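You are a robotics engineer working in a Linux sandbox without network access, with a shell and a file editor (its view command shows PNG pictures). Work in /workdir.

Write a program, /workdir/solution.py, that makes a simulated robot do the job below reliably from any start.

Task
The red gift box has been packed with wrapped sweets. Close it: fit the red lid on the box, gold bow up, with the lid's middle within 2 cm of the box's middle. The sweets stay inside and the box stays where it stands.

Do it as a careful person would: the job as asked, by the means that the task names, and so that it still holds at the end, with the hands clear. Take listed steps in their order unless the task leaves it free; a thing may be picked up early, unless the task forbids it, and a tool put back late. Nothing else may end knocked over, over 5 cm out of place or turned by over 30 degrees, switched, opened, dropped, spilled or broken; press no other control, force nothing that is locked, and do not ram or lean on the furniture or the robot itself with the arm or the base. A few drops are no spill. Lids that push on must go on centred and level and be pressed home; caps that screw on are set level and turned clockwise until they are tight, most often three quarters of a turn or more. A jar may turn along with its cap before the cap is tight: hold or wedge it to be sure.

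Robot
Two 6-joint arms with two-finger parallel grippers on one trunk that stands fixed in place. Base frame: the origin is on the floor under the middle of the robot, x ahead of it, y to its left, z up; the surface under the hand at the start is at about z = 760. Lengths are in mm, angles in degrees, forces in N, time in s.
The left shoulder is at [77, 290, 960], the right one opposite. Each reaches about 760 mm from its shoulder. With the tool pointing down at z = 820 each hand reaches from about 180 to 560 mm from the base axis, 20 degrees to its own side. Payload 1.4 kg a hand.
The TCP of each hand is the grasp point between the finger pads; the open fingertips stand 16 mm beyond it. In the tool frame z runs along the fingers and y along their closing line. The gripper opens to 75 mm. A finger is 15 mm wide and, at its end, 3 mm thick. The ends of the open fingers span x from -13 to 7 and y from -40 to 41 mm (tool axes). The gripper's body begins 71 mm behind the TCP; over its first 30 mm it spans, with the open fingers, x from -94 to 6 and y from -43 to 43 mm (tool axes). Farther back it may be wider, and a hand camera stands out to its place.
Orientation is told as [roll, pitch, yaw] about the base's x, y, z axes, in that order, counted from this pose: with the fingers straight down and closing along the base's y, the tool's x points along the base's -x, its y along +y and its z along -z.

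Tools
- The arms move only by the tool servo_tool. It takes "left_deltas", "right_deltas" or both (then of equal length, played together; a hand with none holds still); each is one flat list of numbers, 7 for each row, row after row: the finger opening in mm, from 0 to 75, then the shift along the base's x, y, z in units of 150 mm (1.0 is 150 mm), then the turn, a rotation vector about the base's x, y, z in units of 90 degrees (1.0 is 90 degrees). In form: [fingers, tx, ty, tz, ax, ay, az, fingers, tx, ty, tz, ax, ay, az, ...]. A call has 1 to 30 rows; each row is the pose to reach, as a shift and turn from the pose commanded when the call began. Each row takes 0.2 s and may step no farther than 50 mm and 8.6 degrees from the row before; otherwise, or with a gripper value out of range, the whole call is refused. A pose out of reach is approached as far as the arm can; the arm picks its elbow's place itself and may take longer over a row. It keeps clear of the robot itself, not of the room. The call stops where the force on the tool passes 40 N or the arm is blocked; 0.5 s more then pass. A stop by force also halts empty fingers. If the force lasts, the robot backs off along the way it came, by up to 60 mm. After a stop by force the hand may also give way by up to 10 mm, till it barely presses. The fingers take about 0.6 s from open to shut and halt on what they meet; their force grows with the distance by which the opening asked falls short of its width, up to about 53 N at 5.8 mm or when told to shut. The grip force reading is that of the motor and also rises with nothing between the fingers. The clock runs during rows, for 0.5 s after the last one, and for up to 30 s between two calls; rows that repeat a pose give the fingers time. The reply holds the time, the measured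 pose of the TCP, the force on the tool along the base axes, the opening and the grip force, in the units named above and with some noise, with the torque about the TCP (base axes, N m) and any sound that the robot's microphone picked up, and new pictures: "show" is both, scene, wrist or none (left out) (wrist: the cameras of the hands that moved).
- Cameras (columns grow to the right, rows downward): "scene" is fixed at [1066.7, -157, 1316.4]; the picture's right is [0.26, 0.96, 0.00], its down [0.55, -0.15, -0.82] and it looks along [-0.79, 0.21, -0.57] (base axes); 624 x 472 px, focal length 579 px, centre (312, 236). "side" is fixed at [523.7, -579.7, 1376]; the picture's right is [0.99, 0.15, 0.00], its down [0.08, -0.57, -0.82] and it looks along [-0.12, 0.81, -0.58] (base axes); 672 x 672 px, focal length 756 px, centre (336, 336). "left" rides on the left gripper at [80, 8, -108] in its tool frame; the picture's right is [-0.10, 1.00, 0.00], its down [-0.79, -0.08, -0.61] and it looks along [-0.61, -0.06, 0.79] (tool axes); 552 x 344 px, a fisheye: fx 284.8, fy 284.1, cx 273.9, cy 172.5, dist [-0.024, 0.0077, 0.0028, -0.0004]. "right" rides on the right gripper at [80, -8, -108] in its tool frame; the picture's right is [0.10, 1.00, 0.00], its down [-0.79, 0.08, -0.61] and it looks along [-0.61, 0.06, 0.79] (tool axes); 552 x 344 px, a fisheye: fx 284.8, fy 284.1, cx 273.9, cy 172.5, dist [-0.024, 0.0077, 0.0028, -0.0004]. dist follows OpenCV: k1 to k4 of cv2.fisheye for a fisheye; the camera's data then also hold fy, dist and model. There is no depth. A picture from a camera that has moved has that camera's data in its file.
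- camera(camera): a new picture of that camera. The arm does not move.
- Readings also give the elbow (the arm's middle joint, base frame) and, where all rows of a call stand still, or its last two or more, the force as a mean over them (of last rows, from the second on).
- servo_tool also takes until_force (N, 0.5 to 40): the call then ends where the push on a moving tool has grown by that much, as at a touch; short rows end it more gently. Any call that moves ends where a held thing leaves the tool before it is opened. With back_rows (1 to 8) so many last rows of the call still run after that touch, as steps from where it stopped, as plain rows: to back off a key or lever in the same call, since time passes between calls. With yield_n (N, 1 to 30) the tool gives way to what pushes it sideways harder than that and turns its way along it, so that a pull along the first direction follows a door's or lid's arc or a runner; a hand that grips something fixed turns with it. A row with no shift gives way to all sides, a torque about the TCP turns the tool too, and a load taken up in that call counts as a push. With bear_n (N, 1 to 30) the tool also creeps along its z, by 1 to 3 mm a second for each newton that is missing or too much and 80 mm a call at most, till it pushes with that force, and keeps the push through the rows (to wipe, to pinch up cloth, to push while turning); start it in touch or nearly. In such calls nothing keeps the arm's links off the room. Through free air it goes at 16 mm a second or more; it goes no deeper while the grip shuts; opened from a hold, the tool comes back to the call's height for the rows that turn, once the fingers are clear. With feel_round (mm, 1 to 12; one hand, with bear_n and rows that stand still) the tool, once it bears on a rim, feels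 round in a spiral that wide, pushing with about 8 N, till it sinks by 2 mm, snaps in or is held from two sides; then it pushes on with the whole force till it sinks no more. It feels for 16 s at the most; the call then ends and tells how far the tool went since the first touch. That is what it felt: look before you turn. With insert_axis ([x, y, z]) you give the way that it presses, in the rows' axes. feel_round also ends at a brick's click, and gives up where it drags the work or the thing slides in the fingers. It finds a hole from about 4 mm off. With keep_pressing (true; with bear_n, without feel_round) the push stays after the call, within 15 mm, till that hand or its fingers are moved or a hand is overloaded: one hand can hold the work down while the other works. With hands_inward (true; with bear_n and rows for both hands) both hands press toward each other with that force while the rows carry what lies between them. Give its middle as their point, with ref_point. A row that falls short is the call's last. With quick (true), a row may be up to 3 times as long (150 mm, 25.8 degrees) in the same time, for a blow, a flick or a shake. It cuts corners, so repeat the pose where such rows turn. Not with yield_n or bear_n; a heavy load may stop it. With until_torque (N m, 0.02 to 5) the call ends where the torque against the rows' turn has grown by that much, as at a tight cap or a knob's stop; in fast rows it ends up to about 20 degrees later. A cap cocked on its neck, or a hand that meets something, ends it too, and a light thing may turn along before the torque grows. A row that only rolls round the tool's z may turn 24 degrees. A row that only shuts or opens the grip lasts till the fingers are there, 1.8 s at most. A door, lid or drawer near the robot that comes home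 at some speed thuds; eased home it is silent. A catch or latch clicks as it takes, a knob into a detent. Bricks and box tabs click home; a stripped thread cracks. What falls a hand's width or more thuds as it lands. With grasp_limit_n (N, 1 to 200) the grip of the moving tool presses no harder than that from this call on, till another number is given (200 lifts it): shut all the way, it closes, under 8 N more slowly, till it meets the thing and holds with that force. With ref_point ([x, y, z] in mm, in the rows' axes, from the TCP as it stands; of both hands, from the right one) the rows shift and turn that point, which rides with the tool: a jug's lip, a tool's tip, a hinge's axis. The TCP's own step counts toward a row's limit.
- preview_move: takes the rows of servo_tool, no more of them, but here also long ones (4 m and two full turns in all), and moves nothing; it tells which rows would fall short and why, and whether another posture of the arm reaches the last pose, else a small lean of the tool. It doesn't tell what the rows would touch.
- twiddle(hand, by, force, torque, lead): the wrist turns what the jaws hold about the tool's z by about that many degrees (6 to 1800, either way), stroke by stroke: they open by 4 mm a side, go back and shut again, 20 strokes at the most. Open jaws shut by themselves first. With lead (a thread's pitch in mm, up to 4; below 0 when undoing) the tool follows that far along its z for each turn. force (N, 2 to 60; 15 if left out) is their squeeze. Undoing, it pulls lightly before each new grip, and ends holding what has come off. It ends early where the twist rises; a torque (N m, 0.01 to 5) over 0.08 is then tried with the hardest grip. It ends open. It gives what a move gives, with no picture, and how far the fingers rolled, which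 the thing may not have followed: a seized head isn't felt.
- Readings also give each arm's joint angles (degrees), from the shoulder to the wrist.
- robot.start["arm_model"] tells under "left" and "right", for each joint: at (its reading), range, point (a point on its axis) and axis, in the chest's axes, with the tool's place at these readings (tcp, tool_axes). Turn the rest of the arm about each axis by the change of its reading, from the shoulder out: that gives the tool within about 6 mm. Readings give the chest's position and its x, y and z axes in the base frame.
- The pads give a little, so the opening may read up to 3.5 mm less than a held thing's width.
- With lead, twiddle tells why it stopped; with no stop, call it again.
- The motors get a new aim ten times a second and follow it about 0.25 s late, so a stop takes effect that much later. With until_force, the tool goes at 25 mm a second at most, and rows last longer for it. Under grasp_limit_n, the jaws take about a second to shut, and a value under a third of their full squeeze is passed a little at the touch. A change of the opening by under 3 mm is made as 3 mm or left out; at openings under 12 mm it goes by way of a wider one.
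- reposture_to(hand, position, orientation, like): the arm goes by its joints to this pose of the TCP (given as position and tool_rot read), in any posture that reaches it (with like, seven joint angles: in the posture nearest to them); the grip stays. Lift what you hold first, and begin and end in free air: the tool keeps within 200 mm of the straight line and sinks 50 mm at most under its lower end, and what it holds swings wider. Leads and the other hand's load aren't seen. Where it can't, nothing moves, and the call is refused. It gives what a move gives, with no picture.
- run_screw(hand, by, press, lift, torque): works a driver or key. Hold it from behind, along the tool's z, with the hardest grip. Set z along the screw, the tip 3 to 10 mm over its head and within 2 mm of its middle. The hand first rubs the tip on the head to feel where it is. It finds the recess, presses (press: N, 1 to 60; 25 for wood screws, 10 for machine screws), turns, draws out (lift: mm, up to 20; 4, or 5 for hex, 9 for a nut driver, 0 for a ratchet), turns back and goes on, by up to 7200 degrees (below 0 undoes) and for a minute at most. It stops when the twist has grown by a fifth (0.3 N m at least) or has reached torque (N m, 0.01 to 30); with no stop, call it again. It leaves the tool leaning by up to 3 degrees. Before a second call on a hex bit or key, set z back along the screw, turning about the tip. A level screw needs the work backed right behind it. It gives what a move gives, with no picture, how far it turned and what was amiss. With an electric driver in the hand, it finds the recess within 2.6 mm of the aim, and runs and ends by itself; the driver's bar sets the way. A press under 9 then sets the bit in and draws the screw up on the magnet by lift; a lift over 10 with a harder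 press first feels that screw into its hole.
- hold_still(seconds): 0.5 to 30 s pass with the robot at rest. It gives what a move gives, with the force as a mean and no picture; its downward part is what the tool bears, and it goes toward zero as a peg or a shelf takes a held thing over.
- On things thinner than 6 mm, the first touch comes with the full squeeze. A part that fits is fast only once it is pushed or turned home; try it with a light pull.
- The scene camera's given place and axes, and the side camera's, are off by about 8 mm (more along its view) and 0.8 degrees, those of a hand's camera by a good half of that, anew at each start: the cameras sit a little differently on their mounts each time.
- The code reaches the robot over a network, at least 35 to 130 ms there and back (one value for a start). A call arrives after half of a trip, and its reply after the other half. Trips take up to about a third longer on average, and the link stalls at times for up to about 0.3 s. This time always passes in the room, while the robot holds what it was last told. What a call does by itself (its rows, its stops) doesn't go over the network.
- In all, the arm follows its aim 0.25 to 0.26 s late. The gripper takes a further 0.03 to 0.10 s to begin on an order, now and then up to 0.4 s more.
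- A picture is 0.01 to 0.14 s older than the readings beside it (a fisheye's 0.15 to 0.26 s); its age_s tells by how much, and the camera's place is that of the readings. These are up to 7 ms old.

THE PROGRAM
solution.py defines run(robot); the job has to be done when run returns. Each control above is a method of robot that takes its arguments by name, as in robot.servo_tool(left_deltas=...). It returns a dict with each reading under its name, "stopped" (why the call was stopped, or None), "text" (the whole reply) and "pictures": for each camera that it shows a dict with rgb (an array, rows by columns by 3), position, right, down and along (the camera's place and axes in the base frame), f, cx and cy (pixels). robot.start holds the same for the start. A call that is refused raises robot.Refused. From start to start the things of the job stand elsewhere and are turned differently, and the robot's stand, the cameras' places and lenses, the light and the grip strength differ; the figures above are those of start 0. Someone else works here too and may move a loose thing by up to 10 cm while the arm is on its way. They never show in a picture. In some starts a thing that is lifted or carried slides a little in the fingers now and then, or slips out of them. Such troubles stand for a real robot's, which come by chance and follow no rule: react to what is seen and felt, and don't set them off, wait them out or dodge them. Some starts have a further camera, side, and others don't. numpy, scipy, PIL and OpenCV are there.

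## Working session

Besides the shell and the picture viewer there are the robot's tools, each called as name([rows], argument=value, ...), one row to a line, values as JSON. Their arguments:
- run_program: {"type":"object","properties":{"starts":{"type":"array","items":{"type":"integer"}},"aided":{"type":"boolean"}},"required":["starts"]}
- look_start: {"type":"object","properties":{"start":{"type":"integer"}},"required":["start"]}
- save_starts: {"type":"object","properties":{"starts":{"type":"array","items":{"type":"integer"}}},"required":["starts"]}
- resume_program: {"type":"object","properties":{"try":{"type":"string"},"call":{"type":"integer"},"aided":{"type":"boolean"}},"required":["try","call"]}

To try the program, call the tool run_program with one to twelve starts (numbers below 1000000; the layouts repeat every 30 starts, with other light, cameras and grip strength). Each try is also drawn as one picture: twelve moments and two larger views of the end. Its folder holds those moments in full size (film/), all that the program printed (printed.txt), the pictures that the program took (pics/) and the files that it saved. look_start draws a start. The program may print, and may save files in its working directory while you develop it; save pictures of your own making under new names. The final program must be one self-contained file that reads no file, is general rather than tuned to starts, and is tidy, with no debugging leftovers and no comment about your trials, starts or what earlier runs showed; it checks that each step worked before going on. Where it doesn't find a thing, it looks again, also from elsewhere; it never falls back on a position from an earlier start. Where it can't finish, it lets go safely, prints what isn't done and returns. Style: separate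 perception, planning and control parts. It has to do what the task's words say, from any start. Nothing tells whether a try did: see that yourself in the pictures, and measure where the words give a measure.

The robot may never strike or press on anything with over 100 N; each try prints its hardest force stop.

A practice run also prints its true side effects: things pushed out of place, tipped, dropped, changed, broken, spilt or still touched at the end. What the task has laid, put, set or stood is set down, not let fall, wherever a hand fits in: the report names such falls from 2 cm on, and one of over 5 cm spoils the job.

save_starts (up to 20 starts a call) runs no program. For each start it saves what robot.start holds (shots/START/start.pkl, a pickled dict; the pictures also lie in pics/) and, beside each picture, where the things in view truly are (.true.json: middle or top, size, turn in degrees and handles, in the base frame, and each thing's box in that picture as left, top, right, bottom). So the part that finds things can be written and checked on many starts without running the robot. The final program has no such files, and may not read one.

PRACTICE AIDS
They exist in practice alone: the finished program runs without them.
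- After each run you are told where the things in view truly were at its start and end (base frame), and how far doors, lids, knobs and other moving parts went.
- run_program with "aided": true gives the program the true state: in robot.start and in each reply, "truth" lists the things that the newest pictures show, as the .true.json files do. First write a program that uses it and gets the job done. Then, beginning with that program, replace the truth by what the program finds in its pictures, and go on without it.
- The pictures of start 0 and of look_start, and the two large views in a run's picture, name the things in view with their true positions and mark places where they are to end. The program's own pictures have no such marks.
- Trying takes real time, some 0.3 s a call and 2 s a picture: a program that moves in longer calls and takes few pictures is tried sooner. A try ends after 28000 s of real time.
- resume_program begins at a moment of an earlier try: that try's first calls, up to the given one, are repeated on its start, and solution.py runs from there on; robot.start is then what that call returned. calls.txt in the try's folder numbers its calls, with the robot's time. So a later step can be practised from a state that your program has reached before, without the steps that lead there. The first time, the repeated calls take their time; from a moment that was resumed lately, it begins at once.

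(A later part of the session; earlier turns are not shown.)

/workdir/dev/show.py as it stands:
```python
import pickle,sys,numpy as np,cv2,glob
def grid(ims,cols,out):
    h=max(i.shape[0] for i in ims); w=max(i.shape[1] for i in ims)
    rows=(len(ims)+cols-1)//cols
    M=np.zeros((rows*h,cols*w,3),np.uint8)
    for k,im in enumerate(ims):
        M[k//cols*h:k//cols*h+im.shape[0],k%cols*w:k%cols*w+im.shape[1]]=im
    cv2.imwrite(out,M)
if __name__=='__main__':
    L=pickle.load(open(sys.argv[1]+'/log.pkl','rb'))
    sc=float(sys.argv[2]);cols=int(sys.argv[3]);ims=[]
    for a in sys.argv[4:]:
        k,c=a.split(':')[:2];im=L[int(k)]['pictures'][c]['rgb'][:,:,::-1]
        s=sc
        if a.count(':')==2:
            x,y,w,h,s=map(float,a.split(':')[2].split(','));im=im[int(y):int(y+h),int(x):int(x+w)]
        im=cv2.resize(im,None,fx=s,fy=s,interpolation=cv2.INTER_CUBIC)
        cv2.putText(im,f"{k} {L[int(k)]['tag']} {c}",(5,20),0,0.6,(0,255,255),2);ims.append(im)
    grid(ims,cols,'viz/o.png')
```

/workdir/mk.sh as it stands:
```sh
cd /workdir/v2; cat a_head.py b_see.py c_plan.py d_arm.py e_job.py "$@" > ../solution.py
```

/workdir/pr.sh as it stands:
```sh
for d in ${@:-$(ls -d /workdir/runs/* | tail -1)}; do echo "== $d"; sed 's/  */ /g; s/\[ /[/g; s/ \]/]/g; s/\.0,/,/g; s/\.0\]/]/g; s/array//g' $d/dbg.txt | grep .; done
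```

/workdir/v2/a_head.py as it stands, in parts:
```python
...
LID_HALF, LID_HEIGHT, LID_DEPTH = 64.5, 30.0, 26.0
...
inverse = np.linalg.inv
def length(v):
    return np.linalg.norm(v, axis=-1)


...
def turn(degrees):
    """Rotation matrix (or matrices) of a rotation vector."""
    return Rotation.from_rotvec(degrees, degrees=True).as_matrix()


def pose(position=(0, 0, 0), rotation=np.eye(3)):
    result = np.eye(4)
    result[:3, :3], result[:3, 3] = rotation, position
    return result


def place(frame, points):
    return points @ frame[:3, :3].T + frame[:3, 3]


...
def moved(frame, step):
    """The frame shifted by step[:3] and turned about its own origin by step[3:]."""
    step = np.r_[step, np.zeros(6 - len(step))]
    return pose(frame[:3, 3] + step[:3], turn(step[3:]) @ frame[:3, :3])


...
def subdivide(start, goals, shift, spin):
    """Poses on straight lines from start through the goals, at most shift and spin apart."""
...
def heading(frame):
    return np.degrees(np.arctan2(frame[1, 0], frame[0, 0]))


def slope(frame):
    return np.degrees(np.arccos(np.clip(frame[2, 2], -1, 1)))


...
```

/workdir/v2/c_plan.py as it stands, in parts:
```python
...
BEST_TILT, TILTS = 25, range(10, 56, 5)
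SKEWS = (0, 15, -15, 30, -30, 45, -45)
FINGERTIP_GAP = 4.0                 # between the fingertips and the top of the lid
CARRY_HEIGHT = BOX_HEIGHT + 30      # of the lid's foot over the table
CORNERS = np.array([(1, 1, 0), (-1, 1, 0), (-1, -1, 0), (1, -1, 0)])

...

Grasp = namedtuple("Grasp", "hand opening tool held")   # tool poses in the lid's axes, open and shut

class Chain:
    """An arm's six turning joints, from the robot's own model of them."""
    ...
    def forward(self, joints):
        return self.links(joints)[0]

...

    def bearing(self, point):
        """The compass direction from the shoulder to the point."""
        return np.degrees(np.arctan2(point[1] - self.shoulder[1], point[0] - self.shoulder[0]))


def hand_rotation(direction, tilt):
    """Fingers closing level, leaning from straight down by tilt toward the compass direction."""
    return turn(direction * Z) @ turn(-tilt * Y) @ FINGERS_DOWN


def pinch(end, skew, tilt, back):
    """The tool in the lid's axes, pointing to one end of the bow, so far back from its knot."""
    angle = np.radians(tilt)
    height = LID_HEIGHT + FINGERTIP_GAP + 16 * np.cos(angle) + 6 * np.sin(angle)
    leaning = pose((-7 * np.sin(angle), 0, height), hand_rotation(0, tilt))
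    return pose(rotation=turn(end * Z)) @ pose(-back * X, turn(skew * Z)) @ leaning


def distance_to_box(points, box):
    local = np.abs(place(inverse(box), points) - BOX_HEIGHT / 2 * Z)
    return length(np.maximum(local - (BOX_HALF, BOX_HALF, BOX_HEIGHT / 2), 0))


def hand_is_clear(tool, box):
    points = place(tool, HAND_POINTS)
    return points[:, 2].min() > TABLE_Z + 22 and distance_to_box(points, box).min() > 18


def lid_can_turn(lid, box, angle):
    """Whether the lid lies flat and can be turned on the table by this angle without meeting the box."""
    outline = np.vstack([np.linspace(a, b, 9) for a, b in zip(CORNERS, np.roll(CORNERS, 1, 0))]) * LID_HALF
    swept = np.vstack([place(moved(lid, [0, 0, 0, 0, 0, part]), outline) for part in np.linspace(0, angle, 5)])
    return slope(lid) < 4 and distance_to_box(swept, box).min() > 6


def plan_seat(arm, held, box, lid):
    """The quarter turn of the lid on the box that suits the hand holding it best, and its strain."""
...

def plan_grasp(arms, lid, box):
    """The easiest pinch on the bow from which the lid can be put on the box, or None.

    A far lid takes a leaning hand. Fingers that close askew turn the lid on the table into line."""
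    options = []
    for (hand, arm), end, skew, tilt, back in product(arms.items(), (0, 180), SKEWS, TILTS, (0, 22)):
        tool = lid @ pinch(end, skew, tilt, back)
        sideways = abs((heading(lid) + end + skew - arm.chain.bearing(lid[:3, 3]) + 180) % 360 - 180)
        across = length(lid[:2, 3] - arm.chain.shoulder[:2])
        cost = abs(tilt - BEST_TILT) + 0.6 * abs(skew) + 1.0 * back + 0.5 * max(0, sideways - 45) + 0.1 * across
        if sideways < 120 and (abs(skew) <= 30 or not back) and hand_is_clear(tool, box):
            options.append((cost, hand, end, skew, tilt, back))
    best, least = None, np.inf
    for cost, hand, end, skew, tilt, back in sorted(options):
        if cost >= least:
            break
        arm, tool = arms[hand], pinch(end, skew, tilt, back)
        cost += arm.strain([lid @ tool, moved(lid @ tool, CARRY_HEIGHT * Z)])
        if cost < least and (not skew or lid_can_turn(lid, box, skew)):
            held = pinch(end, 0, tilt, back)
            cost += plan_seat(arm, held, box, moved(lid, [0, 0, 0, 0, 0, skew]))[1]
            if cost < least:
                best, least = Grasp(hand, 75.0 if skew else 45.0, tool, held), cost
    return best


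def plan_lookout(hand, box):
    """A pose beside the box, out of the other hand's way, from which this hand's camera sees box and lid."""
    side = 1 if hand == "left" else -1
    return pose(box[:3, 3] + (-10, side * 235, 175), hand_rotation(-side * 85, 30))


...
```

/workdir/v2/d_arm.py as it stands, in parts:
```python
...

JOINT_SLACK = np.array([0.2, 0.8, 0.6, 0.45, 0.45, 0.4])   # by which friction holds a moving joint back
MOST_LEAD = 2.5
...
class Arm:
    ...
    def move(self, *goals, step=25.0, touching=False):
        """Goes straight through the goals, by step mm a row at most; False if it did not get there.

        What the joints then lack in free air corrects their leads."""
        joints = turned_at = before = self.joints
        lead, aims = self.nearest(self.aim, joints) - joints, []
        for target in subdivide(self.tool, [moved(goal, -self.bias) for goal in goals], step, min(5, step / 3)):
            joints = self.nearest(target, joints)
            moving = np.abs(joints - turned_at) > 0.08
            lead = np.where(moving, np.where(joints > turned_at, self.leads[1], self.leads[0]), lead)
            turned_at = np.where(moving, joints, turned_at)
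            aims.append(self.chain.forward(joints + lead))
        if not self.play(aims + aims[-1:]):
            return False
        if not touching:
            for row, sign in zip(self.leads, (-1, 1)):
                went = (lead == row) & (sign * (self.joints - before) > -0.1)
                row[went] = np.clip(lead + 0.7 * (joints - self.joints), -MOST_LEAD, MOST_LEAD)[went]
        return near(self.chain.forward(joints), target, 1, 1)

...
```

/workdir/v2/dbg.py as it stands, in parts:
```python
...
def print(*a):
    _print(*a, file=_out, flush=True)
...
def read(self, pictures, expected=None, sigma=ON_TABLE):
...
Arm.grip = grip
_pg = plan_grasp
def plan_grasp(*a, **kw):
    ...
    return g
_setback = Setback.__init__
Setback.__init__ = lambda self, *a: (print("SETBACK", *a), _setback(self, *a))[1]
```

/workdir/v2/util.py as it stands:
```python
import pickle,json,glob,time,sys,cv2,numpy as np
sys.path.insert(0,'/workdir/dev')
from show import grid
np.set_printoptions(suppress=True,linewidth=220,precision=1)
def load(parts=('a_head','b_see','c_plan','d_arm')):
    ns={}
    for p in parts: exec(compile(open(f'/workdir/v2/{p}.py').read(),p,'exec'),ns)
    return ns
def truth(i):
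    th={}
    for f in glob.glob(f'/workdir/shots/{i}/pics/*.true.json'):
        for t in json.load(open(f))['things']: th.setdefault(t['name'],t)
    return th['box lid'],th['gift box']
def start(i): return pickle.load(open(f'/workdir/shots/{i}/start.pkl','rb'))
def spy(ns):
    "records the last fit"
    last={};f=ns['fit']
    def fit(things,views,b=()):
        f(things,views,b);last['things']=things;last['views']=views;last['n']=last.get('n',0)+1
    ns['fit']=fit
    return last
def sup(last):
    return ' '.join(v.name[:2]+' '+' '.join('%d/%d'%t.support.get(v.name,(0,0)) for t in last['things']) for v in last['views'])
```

run_program(starts=[20,1], aided=true)

```text
start 20: the program ran to its end; ended at 108 s after 137 calls; force stops 0; side effects: none; picture: runs/011_start20/film.png
truly, at the start (base frame, mm): box lid middle [579.0, 143.0, 786.0], turned 5.0 degrees; gift box middle [390.0, 0.0, 791.0], turned -90.0 degrees; wrapped sweet middle [351.0, 15.0, 772.0], turned -90.0 degrees; wrapped sweet middle [377.0, -15.0, 772.0], turned -90.0 degrees; wrapped sweet middle [403.0, 15.0, 772.0], turned -90.0 degrees; wrapped sweet middle [429.0, -15.0, 772.0], turned -90.0 degrees
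truly, at the end (base frame, mm): box lid middle [403.0, -12.0, 845.0], turned 4.0 degrees; gift box middle [391.0, 2.0, 791.0], turned -89.0 degrees; wrapped sweet middle [378.0, -13.0, 772.0], turned -89.0 degrees; wrapped sweet middle [404.0, 17.0, 772.0], turned -89.0 degrees; wrapped sweet middle [352.0, 17.0, 772.0], turned -89.0 degrees; glue gun switch middle [656.0, -251.0, 782.0], turned to 12.0 degrees (shut -12.0, open 12.0); hot glue stick middle [697.0, -257.0, 834.0], turned 11.0 degrees; glitter bauble middle [699.0, -163.0, 775.0], turned 41.0 degrees; glue gun trigger middle [714.0, -254.0, 788.0], turned to -0.0 degrees (shut 0.0, open 20.0); glue gun middle [708.0, -255.0, 800.0], turned 11.0 degrees; frosted craft berry middle [738.0, -89.0, 768.0], turned -104.0 degrees; wooden star middle [722.0, -144.0, 765.0], turned -170.0 degrees; gold fir sprig middle [763.0, 69.0, 834.0], turned -138.0 degrees; glitter bauble middle [759.0, -78.0, 775.0], turned 173.0 degrees; glue gun cord middle [646.0, -487.0, 766.0]; frosted craft berry middle [759.0, -123.0, 768.0], turned -29.0 degrees
truly, parts that move: glue gun switch turns from -12 (shut) to 12 (open) degrees: 12 at the start, 12 to 12 on the way, 12 at the end; glue gun trigger turns from 0 (shut) to 20 (open) degrees: -0 at the start, -0 to -0 on the way, -0 at the end; glue gun stand turns from 55 (shut) to 0 (open) degrees: -0 at the start, -0 to -0 on the way, -0 at the end

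start 1: the program ran to its end; ended at 98 s after 104 calls; force stops 0; side effects: none; picture: runs/011_start1/film.png
truly, at the start (base frame, mm): box lid middle [613.0, 67.0, 786.0], turned 62.0 degrees; gift box middle [440.0, 0.0, 791.0], turned -90.0 degrees; wrapped sweet middle [427.0, -15.0, 772.0], turned -90.0 degrees; wrapped sweet middle [401.0, 15.0, 772.0], turned -90.0 degrees; wrapped sweet middle [453.0, 15.0, 772.0], turned -90.0 degrees; wrapped sweet middle [479.0, -15.0, 772.0], turned -90.0 degrees
truly, at the end (base frame, mm): box lid middle [438.0, 0.0, 822.0], turned 90.0 degrees; gift box middle [438.0, 0.0, 791.0], turned -90.0 degrees; glue gun switch middle [706.0, -251.0, 782.0], turned to 12.0 degrees (shut -12.0, open 12.0); hot glue stick middle [747.0, -257.0, 834.0], turned 11.0 degrees; glitter bauble middle [749.0, -163.0, 775.0], turned 41.0 degrees; glue gun trigger middle [764.0, -254.0, 788.0], turned to -0.0 degrees (shut 0.0, open 20.0); glue gun middle [758.0, -255.0, 800.0], turned 11.0 degrees; frosted craft berry middle [788.0, -89.0, 768.0], turned -104.0 degrees; wooden star middle [772.0, -144.0, 765.0], turned -170.0 degrees; gold fir sprig middle [813.0, 69.0, 834.0], turned -138.0 degrees; glitter bauble middle [809.0, -78.0, 775.0], turned 173.0 degrees; glue gun cord middle [696.0, -487.0, 766.0]; frosted craft berry middle [809.0, -123.0, 768.0], turned -29.0 degrees; mirror bauble middle [844.0, 43.0, 834.0], turned 140.0 degrees; wooden star middle [815.0, -104.0, 765.0], turned -158.0 degrees; glue gun stand middle [819.0, -243.0, 767.0], turned to -0.0 degrees (shut 55.0, open 0.0)
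truly, parts that move: glue gun switch turns from -12 (shut) to 12 (open) degrees: 12 at the start, 12 to 12 on the way, 12 at the end; glue gun trigger turns from 0 (shut) to 20 (open) degrees: -0 at the start, -0 to -0 on the way, -0 at the end; glue gun stand turns from 55 (shut) to 0 (open) degrees: -0 at the start, -0 to -0 on the way, -0 at the end
```

```bash
cd /workdir; sh pr.sh runs/011_start20 runs/011_start1 | cut -c1-170
```

```text
== runs/011_start20
SEE 0 box 390 1 y-0.2 lid-box 189.2 142.3 -0.2 y5.5 t0.0 TRUE 189 143 0 y5 t0 | sc 126/128 136/146 ri 25/108 115/146 le 115/117 133/164 si 127/128 148/164 n10 rl
PLAN left tilt 25 skew 0 back 3
 mv r [113 -183 -33 20 -22 84] miss [1.4 0.7 -1.] 0.4 F [-4 1 -2] w 74.9 
 mv l [283 -5 -84 3 -24 2] miss [-0.5 0.7 2.6] 0.4 F [2 -1 2] w 45.1 
SEE 1 box 389 1 y-0.3 lid-box 189.5 142.3 -0.0 y5.6 t0.0 TRUE 189 143 0 y5 t0 | sc 111/128 135/146 si 112/128 38/164 ri 67/94 87/118 le 79/81 0/0 n8 rl
 mv l [2 0 -50 1 0 1] miss [-0.6 -0.6 -0.2] 0.4 F [1 0 2] w 45.1 
SEE 2 box 389 1 y-0.1 lid-box 261.2 86.4 -0.0 y9.3 t0.0 TRUE 261 87 0 y9 t0 | sc 107/111 137/146 ri 77/96 89/118 si 109/128 38/164 le 93/108 0/0 n7 rl
SETBACK the lid or the box has been moved
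 grip 60 60.2 0.0
 mv l [0 0 50 0 0 0] miss [-3.3 2.4 -13.4] 1.8 F [4 -1 0] w 60.2 
SEE 3 box 389 1 y-0.2 lid-box 261.2 86.3 0.0 y9.4 t0.1 TRUE 261 87 0 y9 t0 | sc 108/111 138/146 ri 77/96 90/118 si 113/128 33/164 le 103/111 0/0 n6 rl
PLAN left tilt 50 skew 0 back 5
 mv l [73 -61 10 3 -27 4] miss [0.1 0.3 5.7] 0.4 F [-6 5 0] w 45.1 
SEE 4 box 389 1 y-0.3 lid-box 261.1 86.3 -0.0 y9.5 t0.1 TRUE 261 87 0 y9 t0 | sc 99/111 135/146 ri 77/96 92/118 si 106/128 78/164 le 41/42 0/0 n6 rl
 mv l [1 0 -54 1 0 1] miss [1.9 -0.5 8.8] 1.2 F [0 0 2] w 45.1 
SEE 5 box 389 1 y-0.2 lid-box 261.2 86.5 0.0 y9.4 t0.1 TRUE 261 87 0 y9 t0 | sc 87/111 138/146 si 96/128 81/164 ri 78/96 93/118 le 78/84 0/0 n8 rl
 mv l [-2 -1 -9 1 1 0] miss [-3.7 1.9 -7.1] 1.0 F [-7 3 0] w 45.1 
SEE 6 box 389 1 y-0.2 lid-box 261.2 86.6 0.0 y9.4 t0.1 TRUE 261 87 0 y9 t0 | sc 85/111 138/146 ri 77/96 95/118 si 96/128 78/164 le 83/91 0/0 n6 rl
 mv l [4 -2 8 0 -1 0] miss [-1.1 -0.8 -1.5] 0.6 F [5 -2 -1] w 45.1 
SEE 7 box 389 1 y-0.2 lid-box 261.2 86.6 0.0 y9.4 t0.1 TRUE 261 87 0 y9 t0 | sc 86/111 136/146 ri 77/96 90/118 si 98/128 82/164 le 84/90 0/0 n6 rl
 mv l [1 1 -26 0 0 1] miss [-0.6 -1.7 1.5] 0.5 F [-2 1 2] w 45.1 
 grip 0 15.4 30.9
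 mv l [0 0 90 0 0 0] miss [-1.3 0.4 -5.4] 0.8 F [-2 1 -3] w 15.4 
SEE 8 box 389 0 y-0.2 lid-box 259.6 86.0 83.3 y8.9 t0.5 TRUE 260 86 84 y9 t1 | sc 100/122 135/146 si 109/128 89/164 ri 65/96 77/118 le 52/83 0/0 n8 rl
TRY [-1. 1. -0.]
 mv l [-271 -75 0 -5 -6 -9] miss [3.4 -1.4 0.9] 0.8 F [4 -4 -2] w 15.4 
SEE 9 box 390 1 y-0.2 lid-box -5.5 0.3 84.1 y0.1 t7.2 TRUE -7 3 85 y0 t7 | sc 97/115 99/104 ri 68/97 74/81 si 104/113 119/126 le 61/82 0/0 n6 rl
 mv l [-1 5 -20 1 -1 0] miss [-2.5 2.2 -3.5] 1.0 F [0 1 2] w 15.4 
 mv l [3 -2 4 -1 -1 0] miss [1. -3.2 5.7] 0.9 F [0 0 -2] w 15.4 
 mv l [-1 3 -6 1 1 0] miss [0.2 -0.1 0.1] 0.2 F [0 0 1] w 15.4 
 mv l [12 -13 -19 5 5 0] miss [-0.7 1.3 -2.] 0.2 F [-4 4 -1] w 15.4 
SEE 10 box 390 -1 y-0.3 lid-box -0.7 -0.4 41.8 y-0.1 t0.3 TRUE 0 -1 42 y0 t0 | sc 90/99 41/42 ri 61/78 34/34 si 79/97 61/64 le 56/71 2/2 n6 rl
 mv l [0 0 42 0 0 0] miss [-0.3 0.7 0.6] 0.2 F [1 -2 -2] w 15.4 
SEE 11 box 390 0 y-0.3 lid-box -0.1 -0.3 82.9 y0.1 t0.0 TRUE 0 -1 84 y0 t0 | sc 90/112 93/99 ri 75/97 68/74 si 108/119 120/128 le 61/82 0/0 n6 rl
TRY [-1. -1. -0.]
 mv l [-10 -10 0 5 -5 0] miss [-1.3 -1.9 0.7] 0.4 F [-2 4 -1] w 15.4 
SEE 12 box 390 -0 y-0.2 lid-box -7.0 -7.7 83.5 y-0.4 t6.2 TRUE -9 -10 85 y0 t7 | sc 95/118 89/90 ri 72/97 64/69 si 111/122 127/132 le 58/82 0/0 n6 rl
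 mv l [1 1 -20 1 0 0] miss [-0.5 0.2 -0.6] 0.3 F [-1 2 1] w 15.4 
 mv l [13 12 -19 -5 5 0] miss [-0.2 0.4 0.3] 0.2 F [2 -3 -1] w 15.4 
SEE 13 box 392 1 y-0.3 lid-box -0.4 1.0 46.7 y0.2 t0.5 TRUE 0 1 47 y0 t1 | sc 91/97 44/45 ri 58/75 37/37 si 80/95 65/68 le 57/73 2/2 n6 rl
 mv l [0 0 42 0 0 0] miss [0.7 0.9 -1.5] 0.2 F [0 -1 -2] w 15.4 
SEE 14 box 391 2 y-0.3 lid-box 0.4 1.1 86.3 y0.1 t0.5 TRUE 0 0 87 y0 t1 | sc 94/114 97/105 ri 72/97 73/78 si 108/119 123/128 le 62/82 0/0 n6 rl
TRY [1. 1. 0.]
 mv l [10 10 -2 -6 5 0] miss [0.6 0.3 0.7] 0.2 F [0 -1 -1] w 15.4 
SEE 15 box 391 2 y-0.3 lid-box 7.1 6.2 86.3 y0.2 t6.4 TRUE 9 8 87 y0 t7 | sc 78/102 86/91 ri 77/98 68/82 si 81/98 87/90 le 64/82 0/0 n6 rl
 mv l [-1 0 -22 0 1 0] miss [1.2 -1.3 0.3] 0.4 F [0 -1 1] w 15.4 
 mv l [-14 -11 -20 5 -5 0] miss [0.6 -0.2 0.] 0.3 F [0 1 1] w 15.4 
SEE 16 box 391 1 y0.1 lid-box 0.1 -0.1 43.8 y-0.2 t0.9 TRUE 0 0 44 y0 t1 | sc 90/96 41/42 ri 58/76 36/36 si 81/98 61/64 le 59/72 2/2 n6 rl
 mv l [0 0 42 0 0 0] miss [-0.4 0. 0.3] 0.2 F [0 1 -3] w 15.4 
SEE 17 box 391 2 y0.0 lid-box -0.1 -0.8 84.9 y-0.2 t0.6 TRUE 0 -1 86 y0 t1 | sc 94/113 95/99 ri 72/97 74/76 si 108/120 121/128 le 61/82 0/1 n6 rl
TRY [1. -1. 0.]
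 mv l [10 -10 -1 6 5 0] miss [1.2 0.8 2.2] 0.5 F [-3 4 -1] w 15.4 
SEE 18 box 391 1 y0.1 lid-box 6.1 -7.2 84.8 y0.7 t6.3 TRUE 8 -10 86 y1 t7 | sc 80/101 65/66 ri 80/95 67/69 si 97/118 107/113 le 61/82 0/0 n6 rl
 mv l [1 1 -21 0 1 0] miss [-0. -1.2 -1.2] 0.1 F [0 -3 1] w 15.4 
 mv l [-12 14 -19 -5 -5 0] miss [5.8 -4.5 14.8] 2.2 F [1 -2 5] w 15.4 
SEE 19 box 390 3 y0.5 lid-box 5.0 -2.7 61.9 y-0.5 t0.7 TRUE 5 -3 62 y-1 t0 | sc 86/99 50/51 ri 59/77 44/44 si 82/97 73/76 le 46/63 2/2 n6 rl
 mv l [-6 2 -36 0 -1 1] miss [13.3 -5.7 32.3] 5.4 F [-2 2 11] w 15.4 
SEE 20 box 391 2 y0.5 lid-box 13.0 -5.1 61.0 y0.8 t0.5 TRUE 13 -5 62 y1 t0 | sc 89/98 37/38 ri 61/75 44/53 si 85/99 61/64 le 29/62 7/7 n6 r
 grip 45 44.5 0.1
 mv l [0 0 70 0 0 0] miss [-1.5 -5.5 -1.3] 2.4 F [-1 0 -2] w 44.5 
SEE 21 box 391 2 y0.5 lid-box 5.1 -7.7 59.9 y2.8 t18.8 TRUE 12 -14 59 y3 t19 | sc 96/103 41/42 ri 99/100 34/34 si 100/108 73/86 le 44/49 0/0 n6 rl
== runs/011_start1
SEE 0 box 440 3 y0.1 lid-box 172.3 66.6 -0.1 y-28.3 t0.0 TRUE 173 67 0 y-28 t0 | sc 126/126 143/146 ri 44/100 126/155 le 101/110 124/156 si 124/126 106/118 n10 rl
PLAN left tilt 50 skew 45 back 5
 mv r [108 -126 -36 25 -23 80] miss [-0.3 0.3 -1.2] 0.3 F [-4 1 -1] w 74.9 
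 mv l [305 -65 -106 -32 -42 -69] miss [-0.2 -1.4 0.5] 0.1 F [-9 1 0] w 74.9 
SEE 1 box 439 2 y0.1 lid-box 172.5 66.7 -0.1 y-28.3 t0.0 TRUE 173 67 0 y-28 t0 | sc 113/126 137/146 si 103/126 102/118 ri 91/117 96/118 le 45/45 72/109 n8 rl
 mv l [3 3 -44 1 -1 0] miss [-0.5 0.6 -1.1] 0.4 F [1 1 2] w 74.9 
SEE 2 box 439 2 y0.1 lid-box 172.5 66.5 -0.1 y-28.3 t0.0 TRUE 173 67 0 y-28 t0 | sc 106/126 140/146 ri 91/117 91/118 si 79/126 73/118 le 65/67 80/115 n6 rl
 mv l [0 -1 -27 -1 0 0] miss [-0.5 1.2 -1.9] 0.3 F [1 -1 2] w 74.9 
 grip 0 17.2 33.2
 mv l [0 0 95 0 0 0] miss [0.6 0.2 1.3] 0.2 F [-2 1 -2] w 17.2 
SEE 3 box 439 2 y0.2 lid-box 174.5 66.7 94.4 y9.5 t0.2 TRUE 175 67 95 y10 t0 | sc 95/122 103/106 ri 48/98 85/118 si 80/120 106/118 le 69/80 18/36 n6 rl
TRY [-1. 1. 0.]
 mv l [-184 -56 -11 -5 -5 -9] miss [-2.8 0.4 -2.] 0.6 F [4 0 -1] w 17.2 
SEE 4 box 440 3 y0.1 lid-box -6.7 10.5 81.5 y0.4 t6.4 TRUE -9 13 82 y1 t7 | sc 102/120 109/113 si 57/88 52/62 ri 50/102 73/81 le 65/81 11/11 n8 rl
 mv l [1 -4 -18 -1 0 -1] miss [0.7 1.6 -0.7] 0.5 F [1 1 2] w 17.2 
 mv l [11 -14 -18 5 5 0] miss [-1. 0.7 -1.8] 0.4 F [-4 3 0] w 17.2 
SEE 5 box 441 1 y0.2 lid-box -0.3 0.9 44.6 y-0.1 t0.4 TRUE 0 1 44 y0 t1 | sc 80/105 50/50 ri 53/83 36/36 si 63/89 26/31 le 55/65 6/6 n6 rl
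 mv l [0 0 42 0 0 0] miss [-1.1 1.5 -4.6] 0.9 F [0 -2 -2] w 17.2 
SEE 6 box 440 3 y0.1 lid-box -0.3 0.9 79.8 y-0.1 t1.0 TRUE 0 1 81 y0 t0 | sc 96/124 93/94 ri 68/119 66/73 si 79/115 50/60 le 71/81 6/6 n6 rl
TRY [-1. -1. -0.]
 mv l [-10 -10 4 4 -6 0] miss [-0.4 -0.3 0.4] 0.5 F [4 -2 -1] w 17.2 
SEE 7 box 440 3 y0.2 lid-box -6.6 -6.3 84.6 y0.2 t6.4 TRUE -9 -8 85 y1 t7 | sc 104/122 99/100 ri 57/117 67/71 si 80/110 64/85 le 73/81 5/5 n6 rl
 mv l [0 0 -21 1 0 0] miss [1.1 0.5 0.] 0.0 F [0 1 2] w 17.2 
 mv l [11 12 -20 -5 5 0] miss [-0.4 1.3 -1.4] 0.3 F [-2 1 0] w 17.2 
SEE 8 box 440 3 y0.2 lid-box -0.2 1.0 44.6 y-0.3 t0.3 TRUE 0 1 44 y0 t0 | sc 82/105 50/50 ri 54/85 36/36 si 63/89 26/31 le 54/65 6/6 n6 rl
 mv l [0 0 42 0 0 0] miss [-0.6 1. -1.7] 0.2 F [0 0 -3] w 17.2 
SEE 9 box 439 4 y0.1 lid-box -0.2 0.8 83.1 y-0.1 t0.4 TRUE -1 1 84 y0 t0 | sc 92/124 94/94 ri 69/119 71/76 si 77/114 48/60 le 71/81 4/4 n15 rl
TRY [1. 1. 0.]
 mv l [10 9 0 -5 5 0] miss [1.5 0.2 1.] 0.6 F [-4 2 0] w 17.2 
SEE 10 box 439 4 y0.2 lid-box 7.9 5.2 86.0 y0.5 t6.9 TRUE 9 8 86 y1 t7 | sc 96/119 83/83 ri 51/82 71/84 si 65/97 44/57 le 64/81 6/6 n6 rl
 mv l [-1 1 -22 0 1 0] miss [-0.3 0.3 -2.2] 0.3 F [-2 -1 1] w 17.2 
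 mv l [-12 -12 -17 5 -5 0] miss [-0.1 -0.4 -0.6] 0.2 F [3 0 -2] w 17.2 
SEE 11 box 439 4 y0.4 lid-box -0.5 0.6 43.6 y0.2 t0.3 TRUE 0 1 43 y1 t0 | sc 80/103 50/50 si 63/89 25/30 ri 53/84 36/36 le 55/65 5/5 n8 rl
 mv l [0 0 42 0 0 0] miss [0.6 0.1 -0.7] 0.3 F [1 0 -2] w 17.2 
SEE 12 box 439 4 y0.5 lid-box 0.3 -0.2 84.1 y0.2 t0.5 TRUE 0 0 85 y1 t0 | sc 92/124 94/94 ri 69/118 74/77 si 75/113 50/61 le 72/81 6/6 n15 rl
TRY [1. -1. 0.]
 mv l [9 -10 0 5 5 0] miss [-0.1 -0.3 0.1] 0.2 F [0 0 0] w 17.2 
SEE 13 box 439 4 y0.4 lid-box 6.2 -6.1 85.0 y-0.0 t6.8 TRUE 8 -8 85 y1 t7 | sc 94/115 84/86 ri 69/117 66/71 si 90/113 49/65 le 69/80 6/6 n6 rl
 mv l [0 0 -21 0 0 0] miss [0.8 0.3 2.1] 0.4 F [0 0 1] w 17.2 
 mv l [-13 12 -22 -5 -5 0] miss [1.1 -0.4 2.] 0.3 F [4 -2 -2] w 17.2 
SEE 14 box 437 5 y0.3 lid-box -0.8 -0.4 45.8 y-0.2 t0.5 TRUE -1 -1 46 y0 t0 | sc 84/104 52/52 ri 53/84 36/36 si 63/90 27/32 le 56/64 4/4 n6 rl
 mv l [0 1 -20 0 0 0] miss [1.1 -2.1 8.5] 0.8 F [-2 1 5] w 17.2 
SEE 15 box 438 3 y0.3 lid-box 0.7 -0.3 36.2 y-0.1 t0.4 TRUE 0 -1 36 y0 t0 | sc 79/103 42/42 ri 54/83 32/32 si 60/86 24/27 le 54/64 6/6 n6 rl
 grip 45 45.0 0.0
 mv l [0 0 70 0 0 0] miss [1.1 0.6 3.1] 0.2 F [-1 0 -2] w 45.0 
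SEE 16 box 438 3 y0.3 lid-box 0.6 -0.2 36.1 y-0.1 t0.3 TRUE 0 0 36 y0 t0 | sc 98/107 42/42 ri 56/83 32/32 si 90/96 27/27 le 70/70 0/0 n6 rl
```

```bash
cd /workdir/v2; cat > /tmp/x.py <<'E'
import sys;sys.path.insert(0,'/workdir/v2')
from util import *
np.set_printoptions(precision=2)
for r in('011_start20','011_start1'):
    M=pickle.load(open(f'/workdir/runs/{r}/moves.pkl','rb'))
    for m in M:
        if m['hand']!='left' or m['touching']: continue
        d=m['goal']-m['before'];s=m['aim']-m['after']
        print(' '.join('%5.1f:%5.2f'%(a,b) for a,b in zip(d,s)),'|',m['after'][1:4].round().astype(int),int(m['width']))
    print()
E
python3 /tmp/x.py
```

```text
-10.0:-0.17  45.5: 0.57 -51.3: 0.46 -16.5:-0.63   9.0: 0.43  -9.7:-0.15 | [56 44 58] 45
  0.2: 0.16   1.8: 1.25   8.0:-0.67  -9.5: 0.56   1.1: 0.59   0.7: 0.51 | [57 54 48] 45
  0.0: 0.17  -0.5:-0.28 -10.5:-0.05  11.0: 0.19  -0.0: 0.21   0.0: 0.43 | [58 43 59] 60
  6.9: 0.14  -1.2: 0.40  10.3: 0.38 -33.6:-0.58  14.4: 0.22   1.8:-0.42 | [57 53 26] 45
  0.2: 0.23   4.1: 1.17   4.3:-0.36  -7.8: 0.23   0.9: 0.47   0.3: 0.22 | [60 58 18] 45
  0.3: 0.20   1.6: 0.69  -1.7:-0.85   1.5: 0.29   0.8: 0.33  -0.0: 0.16 | [61 57 19] 45
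 -0.0: 0.22  -0.2:-0.75  -0.9:-0.83   0.1: 0.26  -0.3: 0.10  -0.2:-0.18 | [61 56 20] 45
 -0.0: 0.08   2.4: 0.64   1.7: 0.57  -4.3:-0.92   0.6: 0.54   0.1:-0.09 | [64 57 16] 45
 -0.0: 0.05  -5.1:-1.26 -10.8:-0.66  15.9:-0.06  -0.0: 0.21   0.0: 0.05 | [59 47 31] 15
 27.6: 0.49 -43.8:-1.37  74.1: 0.52 -28.6: 0.20  12.0: 0.59  16.9: 0.26 | [ 15 121   2] 15
  0.3: 0.35   2.1: 0.55   3.5: 0.21  -6.0:-0.56   1.3: 0.71  -0.9:-0.02 | [ 18 124  -4] 15
 -0.0: 0.15  -0.1:-0.84  -0.3:-0.26  -0.5:-0.48   0.2: 0.47   0.2: 0.13 | [ 17 124  -4] 15
 -0.2:-0.15   0.4: 0.61   0.4: 0.17  -0.1:-0.24  -0.2:-0.06  -0.1:-0.13 | [ 17 124  -5] 15
 -0.0:-0.05  -4.8:-0.76  -4.1:-0.59   8.9: 0.08  -0.0: 0.06  -0.0: 0.08 | [ 21 110  14] 15
  4.5: 0.19   1.8: 0.61  -0.0:-0.19  -1.4:-1.10   8.0: 0.83  -1.0:-0.48 | [ 22 109  13] 15
  0.2: 0.21   2.5: 0.61   1.8: 0.10  -4.0:-0.85   0.9: 0.81  -0.3:-0.12 | [ 25 111   9] 15
  0.0: 0.05  -4.6:-0.92  -4.3:-0.68   8.9: 0.28  -0.0: 0.06   0.0: 0.13 | [ 20 109  15] 15
 -4.9:-0.13  -1.2:-0.83   0.1: 0.16   0.6: 0.26  -8.7:-0.19   0.7: 0.21 | [ 19 109  15] 15
 -0.3:-0.24   2.0: 0.40   2.6: 0.29  -4.6:-0.47  -0.9:-0.39  -0.2:-0.01 | [ 21 112  10] 15
 -0.0: 0.18  -4.7:-0.68  -4.2:-0.92   8.9: 0.58   0.0: 0.68   0.0: 0.01 | [ 20 110  14] 15
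 -0.3:-0.17   7.4: 0.62 -13.5:-0.71  13.6: 0.39  -0.0: 0.18   0.3: 0.21 | [27 97 28] 15
 -0.5:-0.26   1.8: 0.32   1.9: 0.35  -3.3:-0.47  -1.1:-0.33  -0.5:-0.28 | [29 98 24] 15
 -0.0: 0.08  -7.9:-0.59  -7.1:-0.87  15.0: 0.82  -0.0:-0.37   0.0: 0.32 | [ 18 109   9] 44

-15.5:-0.32  46.2: 0.80 -41.1:-0.55 -37.0: 0.52 -42.0:-0.40 -75.7:-0.48 | [59 46 42] 74
 -0.1:-0.30   1.9: 0.67   6.2: 0.79  -8.2:-0.87   0.6: 0.26  -1.2:-0.10 | [62 52 34] 74
 -0.0:-0.18   1.4: 0.58   4.0: 0.62  -6.3:-0.73  -0.2:-0.39   0.6: 0.33 | [63 56 28] 74
 -0.0:-0.11  -4.5:-0.74 -13.1:-0.42  17.6: 0.43  -0.0: 0.17   0.0:-0.01 | [59 44 44] 17
 12.5:-0.01 -36.8:-0.51  70.0:-0.05 -43.5:-0.39   0.1:-0.06   5.2:-0.16 | [ 22 114   0] 17
  0.2: 0.15   2.7: 0.67   1.3: 0.05  -4.6:-0.54  -0.7:-0.77   0.0:-0.14 | [ 24 116  -4] 17
  0.0: 0.18  -4.4:-0.96  -3.9:-0.43   8.3:-0.16  -0.0:-0.08   0.0: 0.08 | [ 28 101  15] 17
  4.2: 0.23  -3.2:-0.73   3.0:-0.25  -2.2: 0.01   7.8: 0.46  -0.5:-0.57 | [ 24 105  12] 17
  0.3: 0.34   2.1: 0.53   1.7: 0.05  -3.5:-0.27   0.7: 0.43  -0.3:-0.32 | [ 26 106   9] 17
  0.0:-0.09  -4.4:-0.76  -4.0:-0.87   8.4: 0.38   0.0:-0.58   0.0: 0.30 | [ 27 102  14] 17
 -4.0:-0.22   3.0: 0.75  -2.5:-1.00   0.8: 1.00  -8.0:-0.75   1.1:-0.20 | [ 29 100  14] 17
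 -0.0:-0.21   2.3: 0.38   1.6: 0.08  -3.0:-0.41  -0.2:-0.70  -0.5:-0.00 | [ 32 101  11] 17
 -0.0: 0.24  -4.5:-1.06  -3.9:-0.48   8.4: 0.29  -0.0: 0.23  -0.0:-0.35 | [ 26 102  14] 17
  1.2: 0.21   6.2: 0.53 -13.1:-0.66  13.6: 0.49   2.3: 0.25  -0.6:-0.09 | [33 89 27] 17
 -0.1:-0.12   2.0: 0.82   1.8:-0.09  -3.3:-0.12  -0.3:-0.62  -0.1:-0.21 | [34 91 24] 17
 -0.0: 0.05  -7.3:-0.76  -6.8:-0.29  14.0: 0.03   0.0: 0.10  -0.0:-0.20 | [ 24 100  17] 45
```

```bash
cd /workdir/v2; python3 - <<'E'
s=open('c_plan.py').read()
a=s.index('def pinch(');b=s.index('def distance_to_box')
s=s[:a]+'''def over_lid(spot, direction, tilt):
    """The tool in the lid's axes, leaning toward direction, with its fingertips just over a spot of the top."""
    angle = np.radians(tilt)
    height = LID_HEIGHT + FINGERTIP_GAP + 16 * np.cos(angle) + 6 * np.sin(angle)
    return pose(spot, turn(direction * Z)) @ pose((-7 * np.sin(angle), 0, height), hand_rotation(0, tilt))


'''+s[b:]
a=s.index('def plan_grasp(');b=s.index('def plan_lookout')
s=s[:a]+'''def cheapest(options, further_cost):
    """Of (cost, option) pairs, the option that costs least with its further cost added; None if all are endless."""
    best, least = None, np.inf
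    for cost, option in sorted(options, key=lambda pair: pair[0]):
        if cost >= least:
            break
        cost += further_cost(option)
        if cost < least:
            best, least = option, cost
    return best


def plan_pinch(arms, lid, box, most_strain):
    """The easiest pinch on the bow from which the lid can be put on the box, or None.

    A far lid takes a leaning hand, or a pinch short of the knot. Fingers that close askew turn the
    lid on the table into line with them."""
    options = []
    for (hand, arm), skew in product(arms.items(), SKEWS):
        if skew and not lid_can_turn(lid, box, skew):
            continue
        for end, tilt, short in product((0, 180), TILTS, (0, 22) if abs(skew) <= 30 else (0,)):
            spot = short * X if end else -short * X
            pinch = Pinch(hand, 75.0 if skew else 45.0, over_lid(spot, end + skew, tilt), over_lid(spot, end, tilt))
            sideways = abs((heading(lid) + end + skew - arm.chain.bearing(lid) + 180) % 360 - 180)
            if sideways < 120 and hand_is_clear(lid @ pinch.tool, box):
                options.append((abs(tilt - BEST_TILT) + 0.6 * abs(skew) + short + 0.5 * max(0, sideways - 45)
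                                + 0.1 * arm.chain.span(lid), pinch))

    def strain(pinch):
        arm, tool = arms[pinch.hand], lid @ pinch.tool
        lifting = arm.strain([tool, moved(tool, CARRY_HEIGHT * Z)])
        if lifting > most_strain:
            return np.inf
        return lifting + plan_seat(arm, pinch.held, box, tool @ inverse(pinch.held))[1]
    return cheapest(options, strain)


def plan_drag(arms, lid, box):
    """A way to draw a far lid nearer with the fingertips on a corner of its top, or None."""
    if slope(lid) > 4:
        return None
    options, centre = [], lid[:3, 3]
    room = min(distance_to_box(centre, box), np.sqrt(2) * LID_HALF + 5)
    for (hand, arm), aside, tilt, swerve in product(arms.items(), (0, 20, -20, 40, -40), TILTS, range(-75, 76, 15)):
        bearing = arm.chain.bearing(lid)
        pull = -DRAG_LENGTH * turn((bearing + swerve) * Z)[:, 0]
        spot = 35 * min(CORNERS, key=lambda corner: length(place(lid, corner) - arm.chain.shoulder - 0.5 * pull))
        tool = over_lid(spot, bearing + aside - heading(lid), tilt)
        parts = (0, 0.5, 1)
        if all(hand_is_clear(moved(lid @ tool, part * pull), box) and distance_to_box(centre + part * pull, box) >= room
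               for part in parts):
            options.append((0.5 * abs(tilt - BEST_TILT) + 0.3 * abs(aside) + 0.5 * arm.chain.span(moved(lid, pull)),
                            Drag(hand, 0.0, tool, pull)))
    return cheapest(options, lambda drag: arms[drag.hand].strain([lid @ drag.tool, moved(lid @ drag.tool, drag.pull)]))


'''+s[b:]
s=s.replace('''Grasp = namedtuple("Grasp", "hand opening tool held")   # tool poses in the lid's axes, open and shut''','''Pinch = namedtuple("Pinch", "hand opening tool held")   # tool and held: before and after it, in the lid's axes
Drag = namedtuple("Drag", "hand opening tool pull")''')
s=s.replace('''    def bearing(self, point):
        """The compass direction from the shoulder to the point."""
        return np.degrees(np.arctan2(point[1] - self.shoulder[1], point[0] - self.shoulder[0]))
''','''    def bearing(self, frame):
        """The compass direction from the shoulder to the frame."""
        return np.degrees(np.arctan2(frame[1, 3] - self.shoulder[1], frame[0, 3] - self.shoulder[0]))

    def span(self, frame):
        return length(frame[:2, 3] - self.shoulder[:2])
''')
s=s.replace("CORNERS = np","DRAG_LENGTH = 80.0\nCORNERS = np")
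s=s.replace("length(place(lid, corner) - arm.chain.shoulder - 0.5 * pull))","length(place(lid, corner) - arm.chain.shoulder))")
open('c_plan.py','w').write(s)

s=open('d_arm.py').read()
s=s.replace('''        for target in subdivide(self.tool, [moved(goal, -self.bias) for goal in goals], step, min(5, step / 3)):
''','''        *path, last = [self.tool] + subdivide(self.tool, [moved(goal, -self.bias) for goal in goals],
                                              step, min(5, step / 3))
        for target in path[1:] + subdivide(path[-1], [last], 4, 1.3):      # easing in, so that no joint overshoots
''')
s=s.replace("self.chain.forward(joints), target, 1, 1)","self.chain.forward(joints), last, 1, 1)")
s=s.replace("np.array([0.2, 0.8, 0.6, 0.45, 0.45, 0.4])","np.array([0.2, 0.7, 0.5, 0.45, 0.45, 0.25])")
open('d_arm.py','w').write(s)

s=open('dbg.py').read()
a=s.index('_pg = plan_grasp');b=s.index('_setback =')
s=s[:a]+'''def _spy_plan(f):
    def plan(*a, **kw):
        g = f(*a, **kw)
        if g is None: print("PLAN", f.__name__, "none")
        else:
            z = g.tool[:3, 2]
            print("PLAN", f.__name__, g.hand, "tilt %.0f skew %.0f back %.0f" % (np.degrees(np.arccos(-z[2])), (np.degrees(np.arctan2(z[1], z[0])) + 90) % 180 - 90, length(g.tool[:2, 3])), getattr(g, "pull", ""))
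        return g
    return plan
plan_pinch, plan_drag = _spy_plan(plan_pinch), _spy_plan(plan_drag)
'''+s[b:]
open('dbg.py','w').write(s)
E
cat > t2.py <<'E'
from util import *
ns=load(('a_head','b_see','c_plan'));globals().update(ns)
class A:
    def __init__(s,st,h): s.chain=Chain(st,h)
    def strain(s,g): return s.chain.strain(g)
st=start(0);arms={h:A(st,h) for h in('left','right')}
rng=np.random.default_rng(int(sys.argv[3]))
def d(g):
    z=g.tool[:3,2];return '%s t%.0f s%.0f b%.0f'%(g.hand[0],np.degrees(np.arccos(-z[2])),(np.degrees(np.arctan2(z[1],z[0]))+90)%180-90,length(g.tool[:2,3]))
for i in range(int(sys.argv[1]),int(sys.argv[2])):
    l,b=truth(i);t0=time.process_time()
    L=pose([*l['centre'][:2],760],turn(l['yaw']*Z));B=pose([*b['centre'][:2],760],turn(b['yaw']*Z))
    if int(sys.argv[3]):
        a=rng.uniform(0,6.28);L=moved(L,[100*np.cos(a),100*np.sin(a),0])
    o=[]
    for k in range(4):
        g=plan_pinch(arms,L,B,15)
        if g: o.append(d(g));break
        g=plan_drag(arms,L,B)
        if not g: o.append('STUCK %s %s %s'%(L[:2,3].round(),B[:2,3],plan_pinch(arms,L,B,1000) is not None));break
        o.append('drag '+d(g)+str(g.pull[:2].round()));L=moved(L,g.pull)
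    print(i,', '.join(o),'%.1fs'%(time.process_time()-t0))
E
export OMP_NUM_THREADS=1 OPENBLAS_NUM_THREADS=1; (python3 t2.py 0 15 0 > /tmp/a.txt &  python3 t2.py 15 30 0 > /tmp/b.txt; wait); cat /tmp/a.txt /tmp/b.txt | paste - - -;  (python3 t2.py 0 30 1 > /tmp/a.txt &  python3 t2.py 0 30 2 > /tmp/b.txt; wait); grep -h -E "drag|STUCK" /tmp/a.txt /tmp/b.txt
```

```text
0 l t40 s0 b4 0.1s	1 l t50 s45 b5 0.9s	2 l t50 s15 b5 0.4s
3 l t45 s15 b5 0.2s	4 l t55 s-30 b27 1.1s	5 l t40 s0 b4 0.1s
6 l t40 s0 b4 0.1s	7 l t40 s0 b4 0.1s	8 l t50 s45 b5 0.8s
9 drag l t35 s89 b52[-31.  74.], l t50 s45 b5 2.4s	10 r t55 s45 b6 0.7s	11 l t30 s-30 b3 0.1s
12 r t50 s0 b5 0.3s	13 l t30 s0 b3 0.1s	14 l t40 s0 b4 0.1s
15 l t45 s0 b5 0.1s	16 l t30 s-15 b3 0.1s	17 l t25 s45 b3 0.3s
18 l t45 s0 b5 0.2s	19 l t45 s0 b5 0.2s	20 l t25 s0 b3 0.0s
21 l t50 s0 b5 0.2s	22 l t50 s0 b5 0.3s	23 l t35 s0 b4 0.1s
24 r t55 s30 b27 1.0s	25 l t35 s0 b4 0.1s	26 l t55 s30 b6 0.9s
27 l t55 s15 b6 0.7s	28 l t25 s0 b3 0.0s	29 l t55 s-15 b6 0.6s
1 drag l t50 s76 b52[-74.  30.], r t55 s0 b28 3.5s
3 drag l t45 s56 b54[-78.  19.], l t50 s15 b5 2.4s
9 drag l t55 s-87 b54[-76.  25.], drag l t40 s-87 b53[-67.  44.], l t45 s45 b5 5.3s
24 drag l t45 s-89 b53[-74.  31.], r t55 s15 b28 3.4s
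29 drag r t55 s32 b55[-64. -48.], r t55 s15 b6 6.1s
5 drag l t30 s-17 b53[12. 79.], l t45 s-15 b5 0.8s
22 STUCK [758.  15.] [490.   0.] False 6.5s
27 drag r t30 s61 b53[  8. -80.], r t40 s45 b4 1.7s
29 drag l t55 s-9 b54[-76.  26.], l t45 s0 b5 2.3s
```

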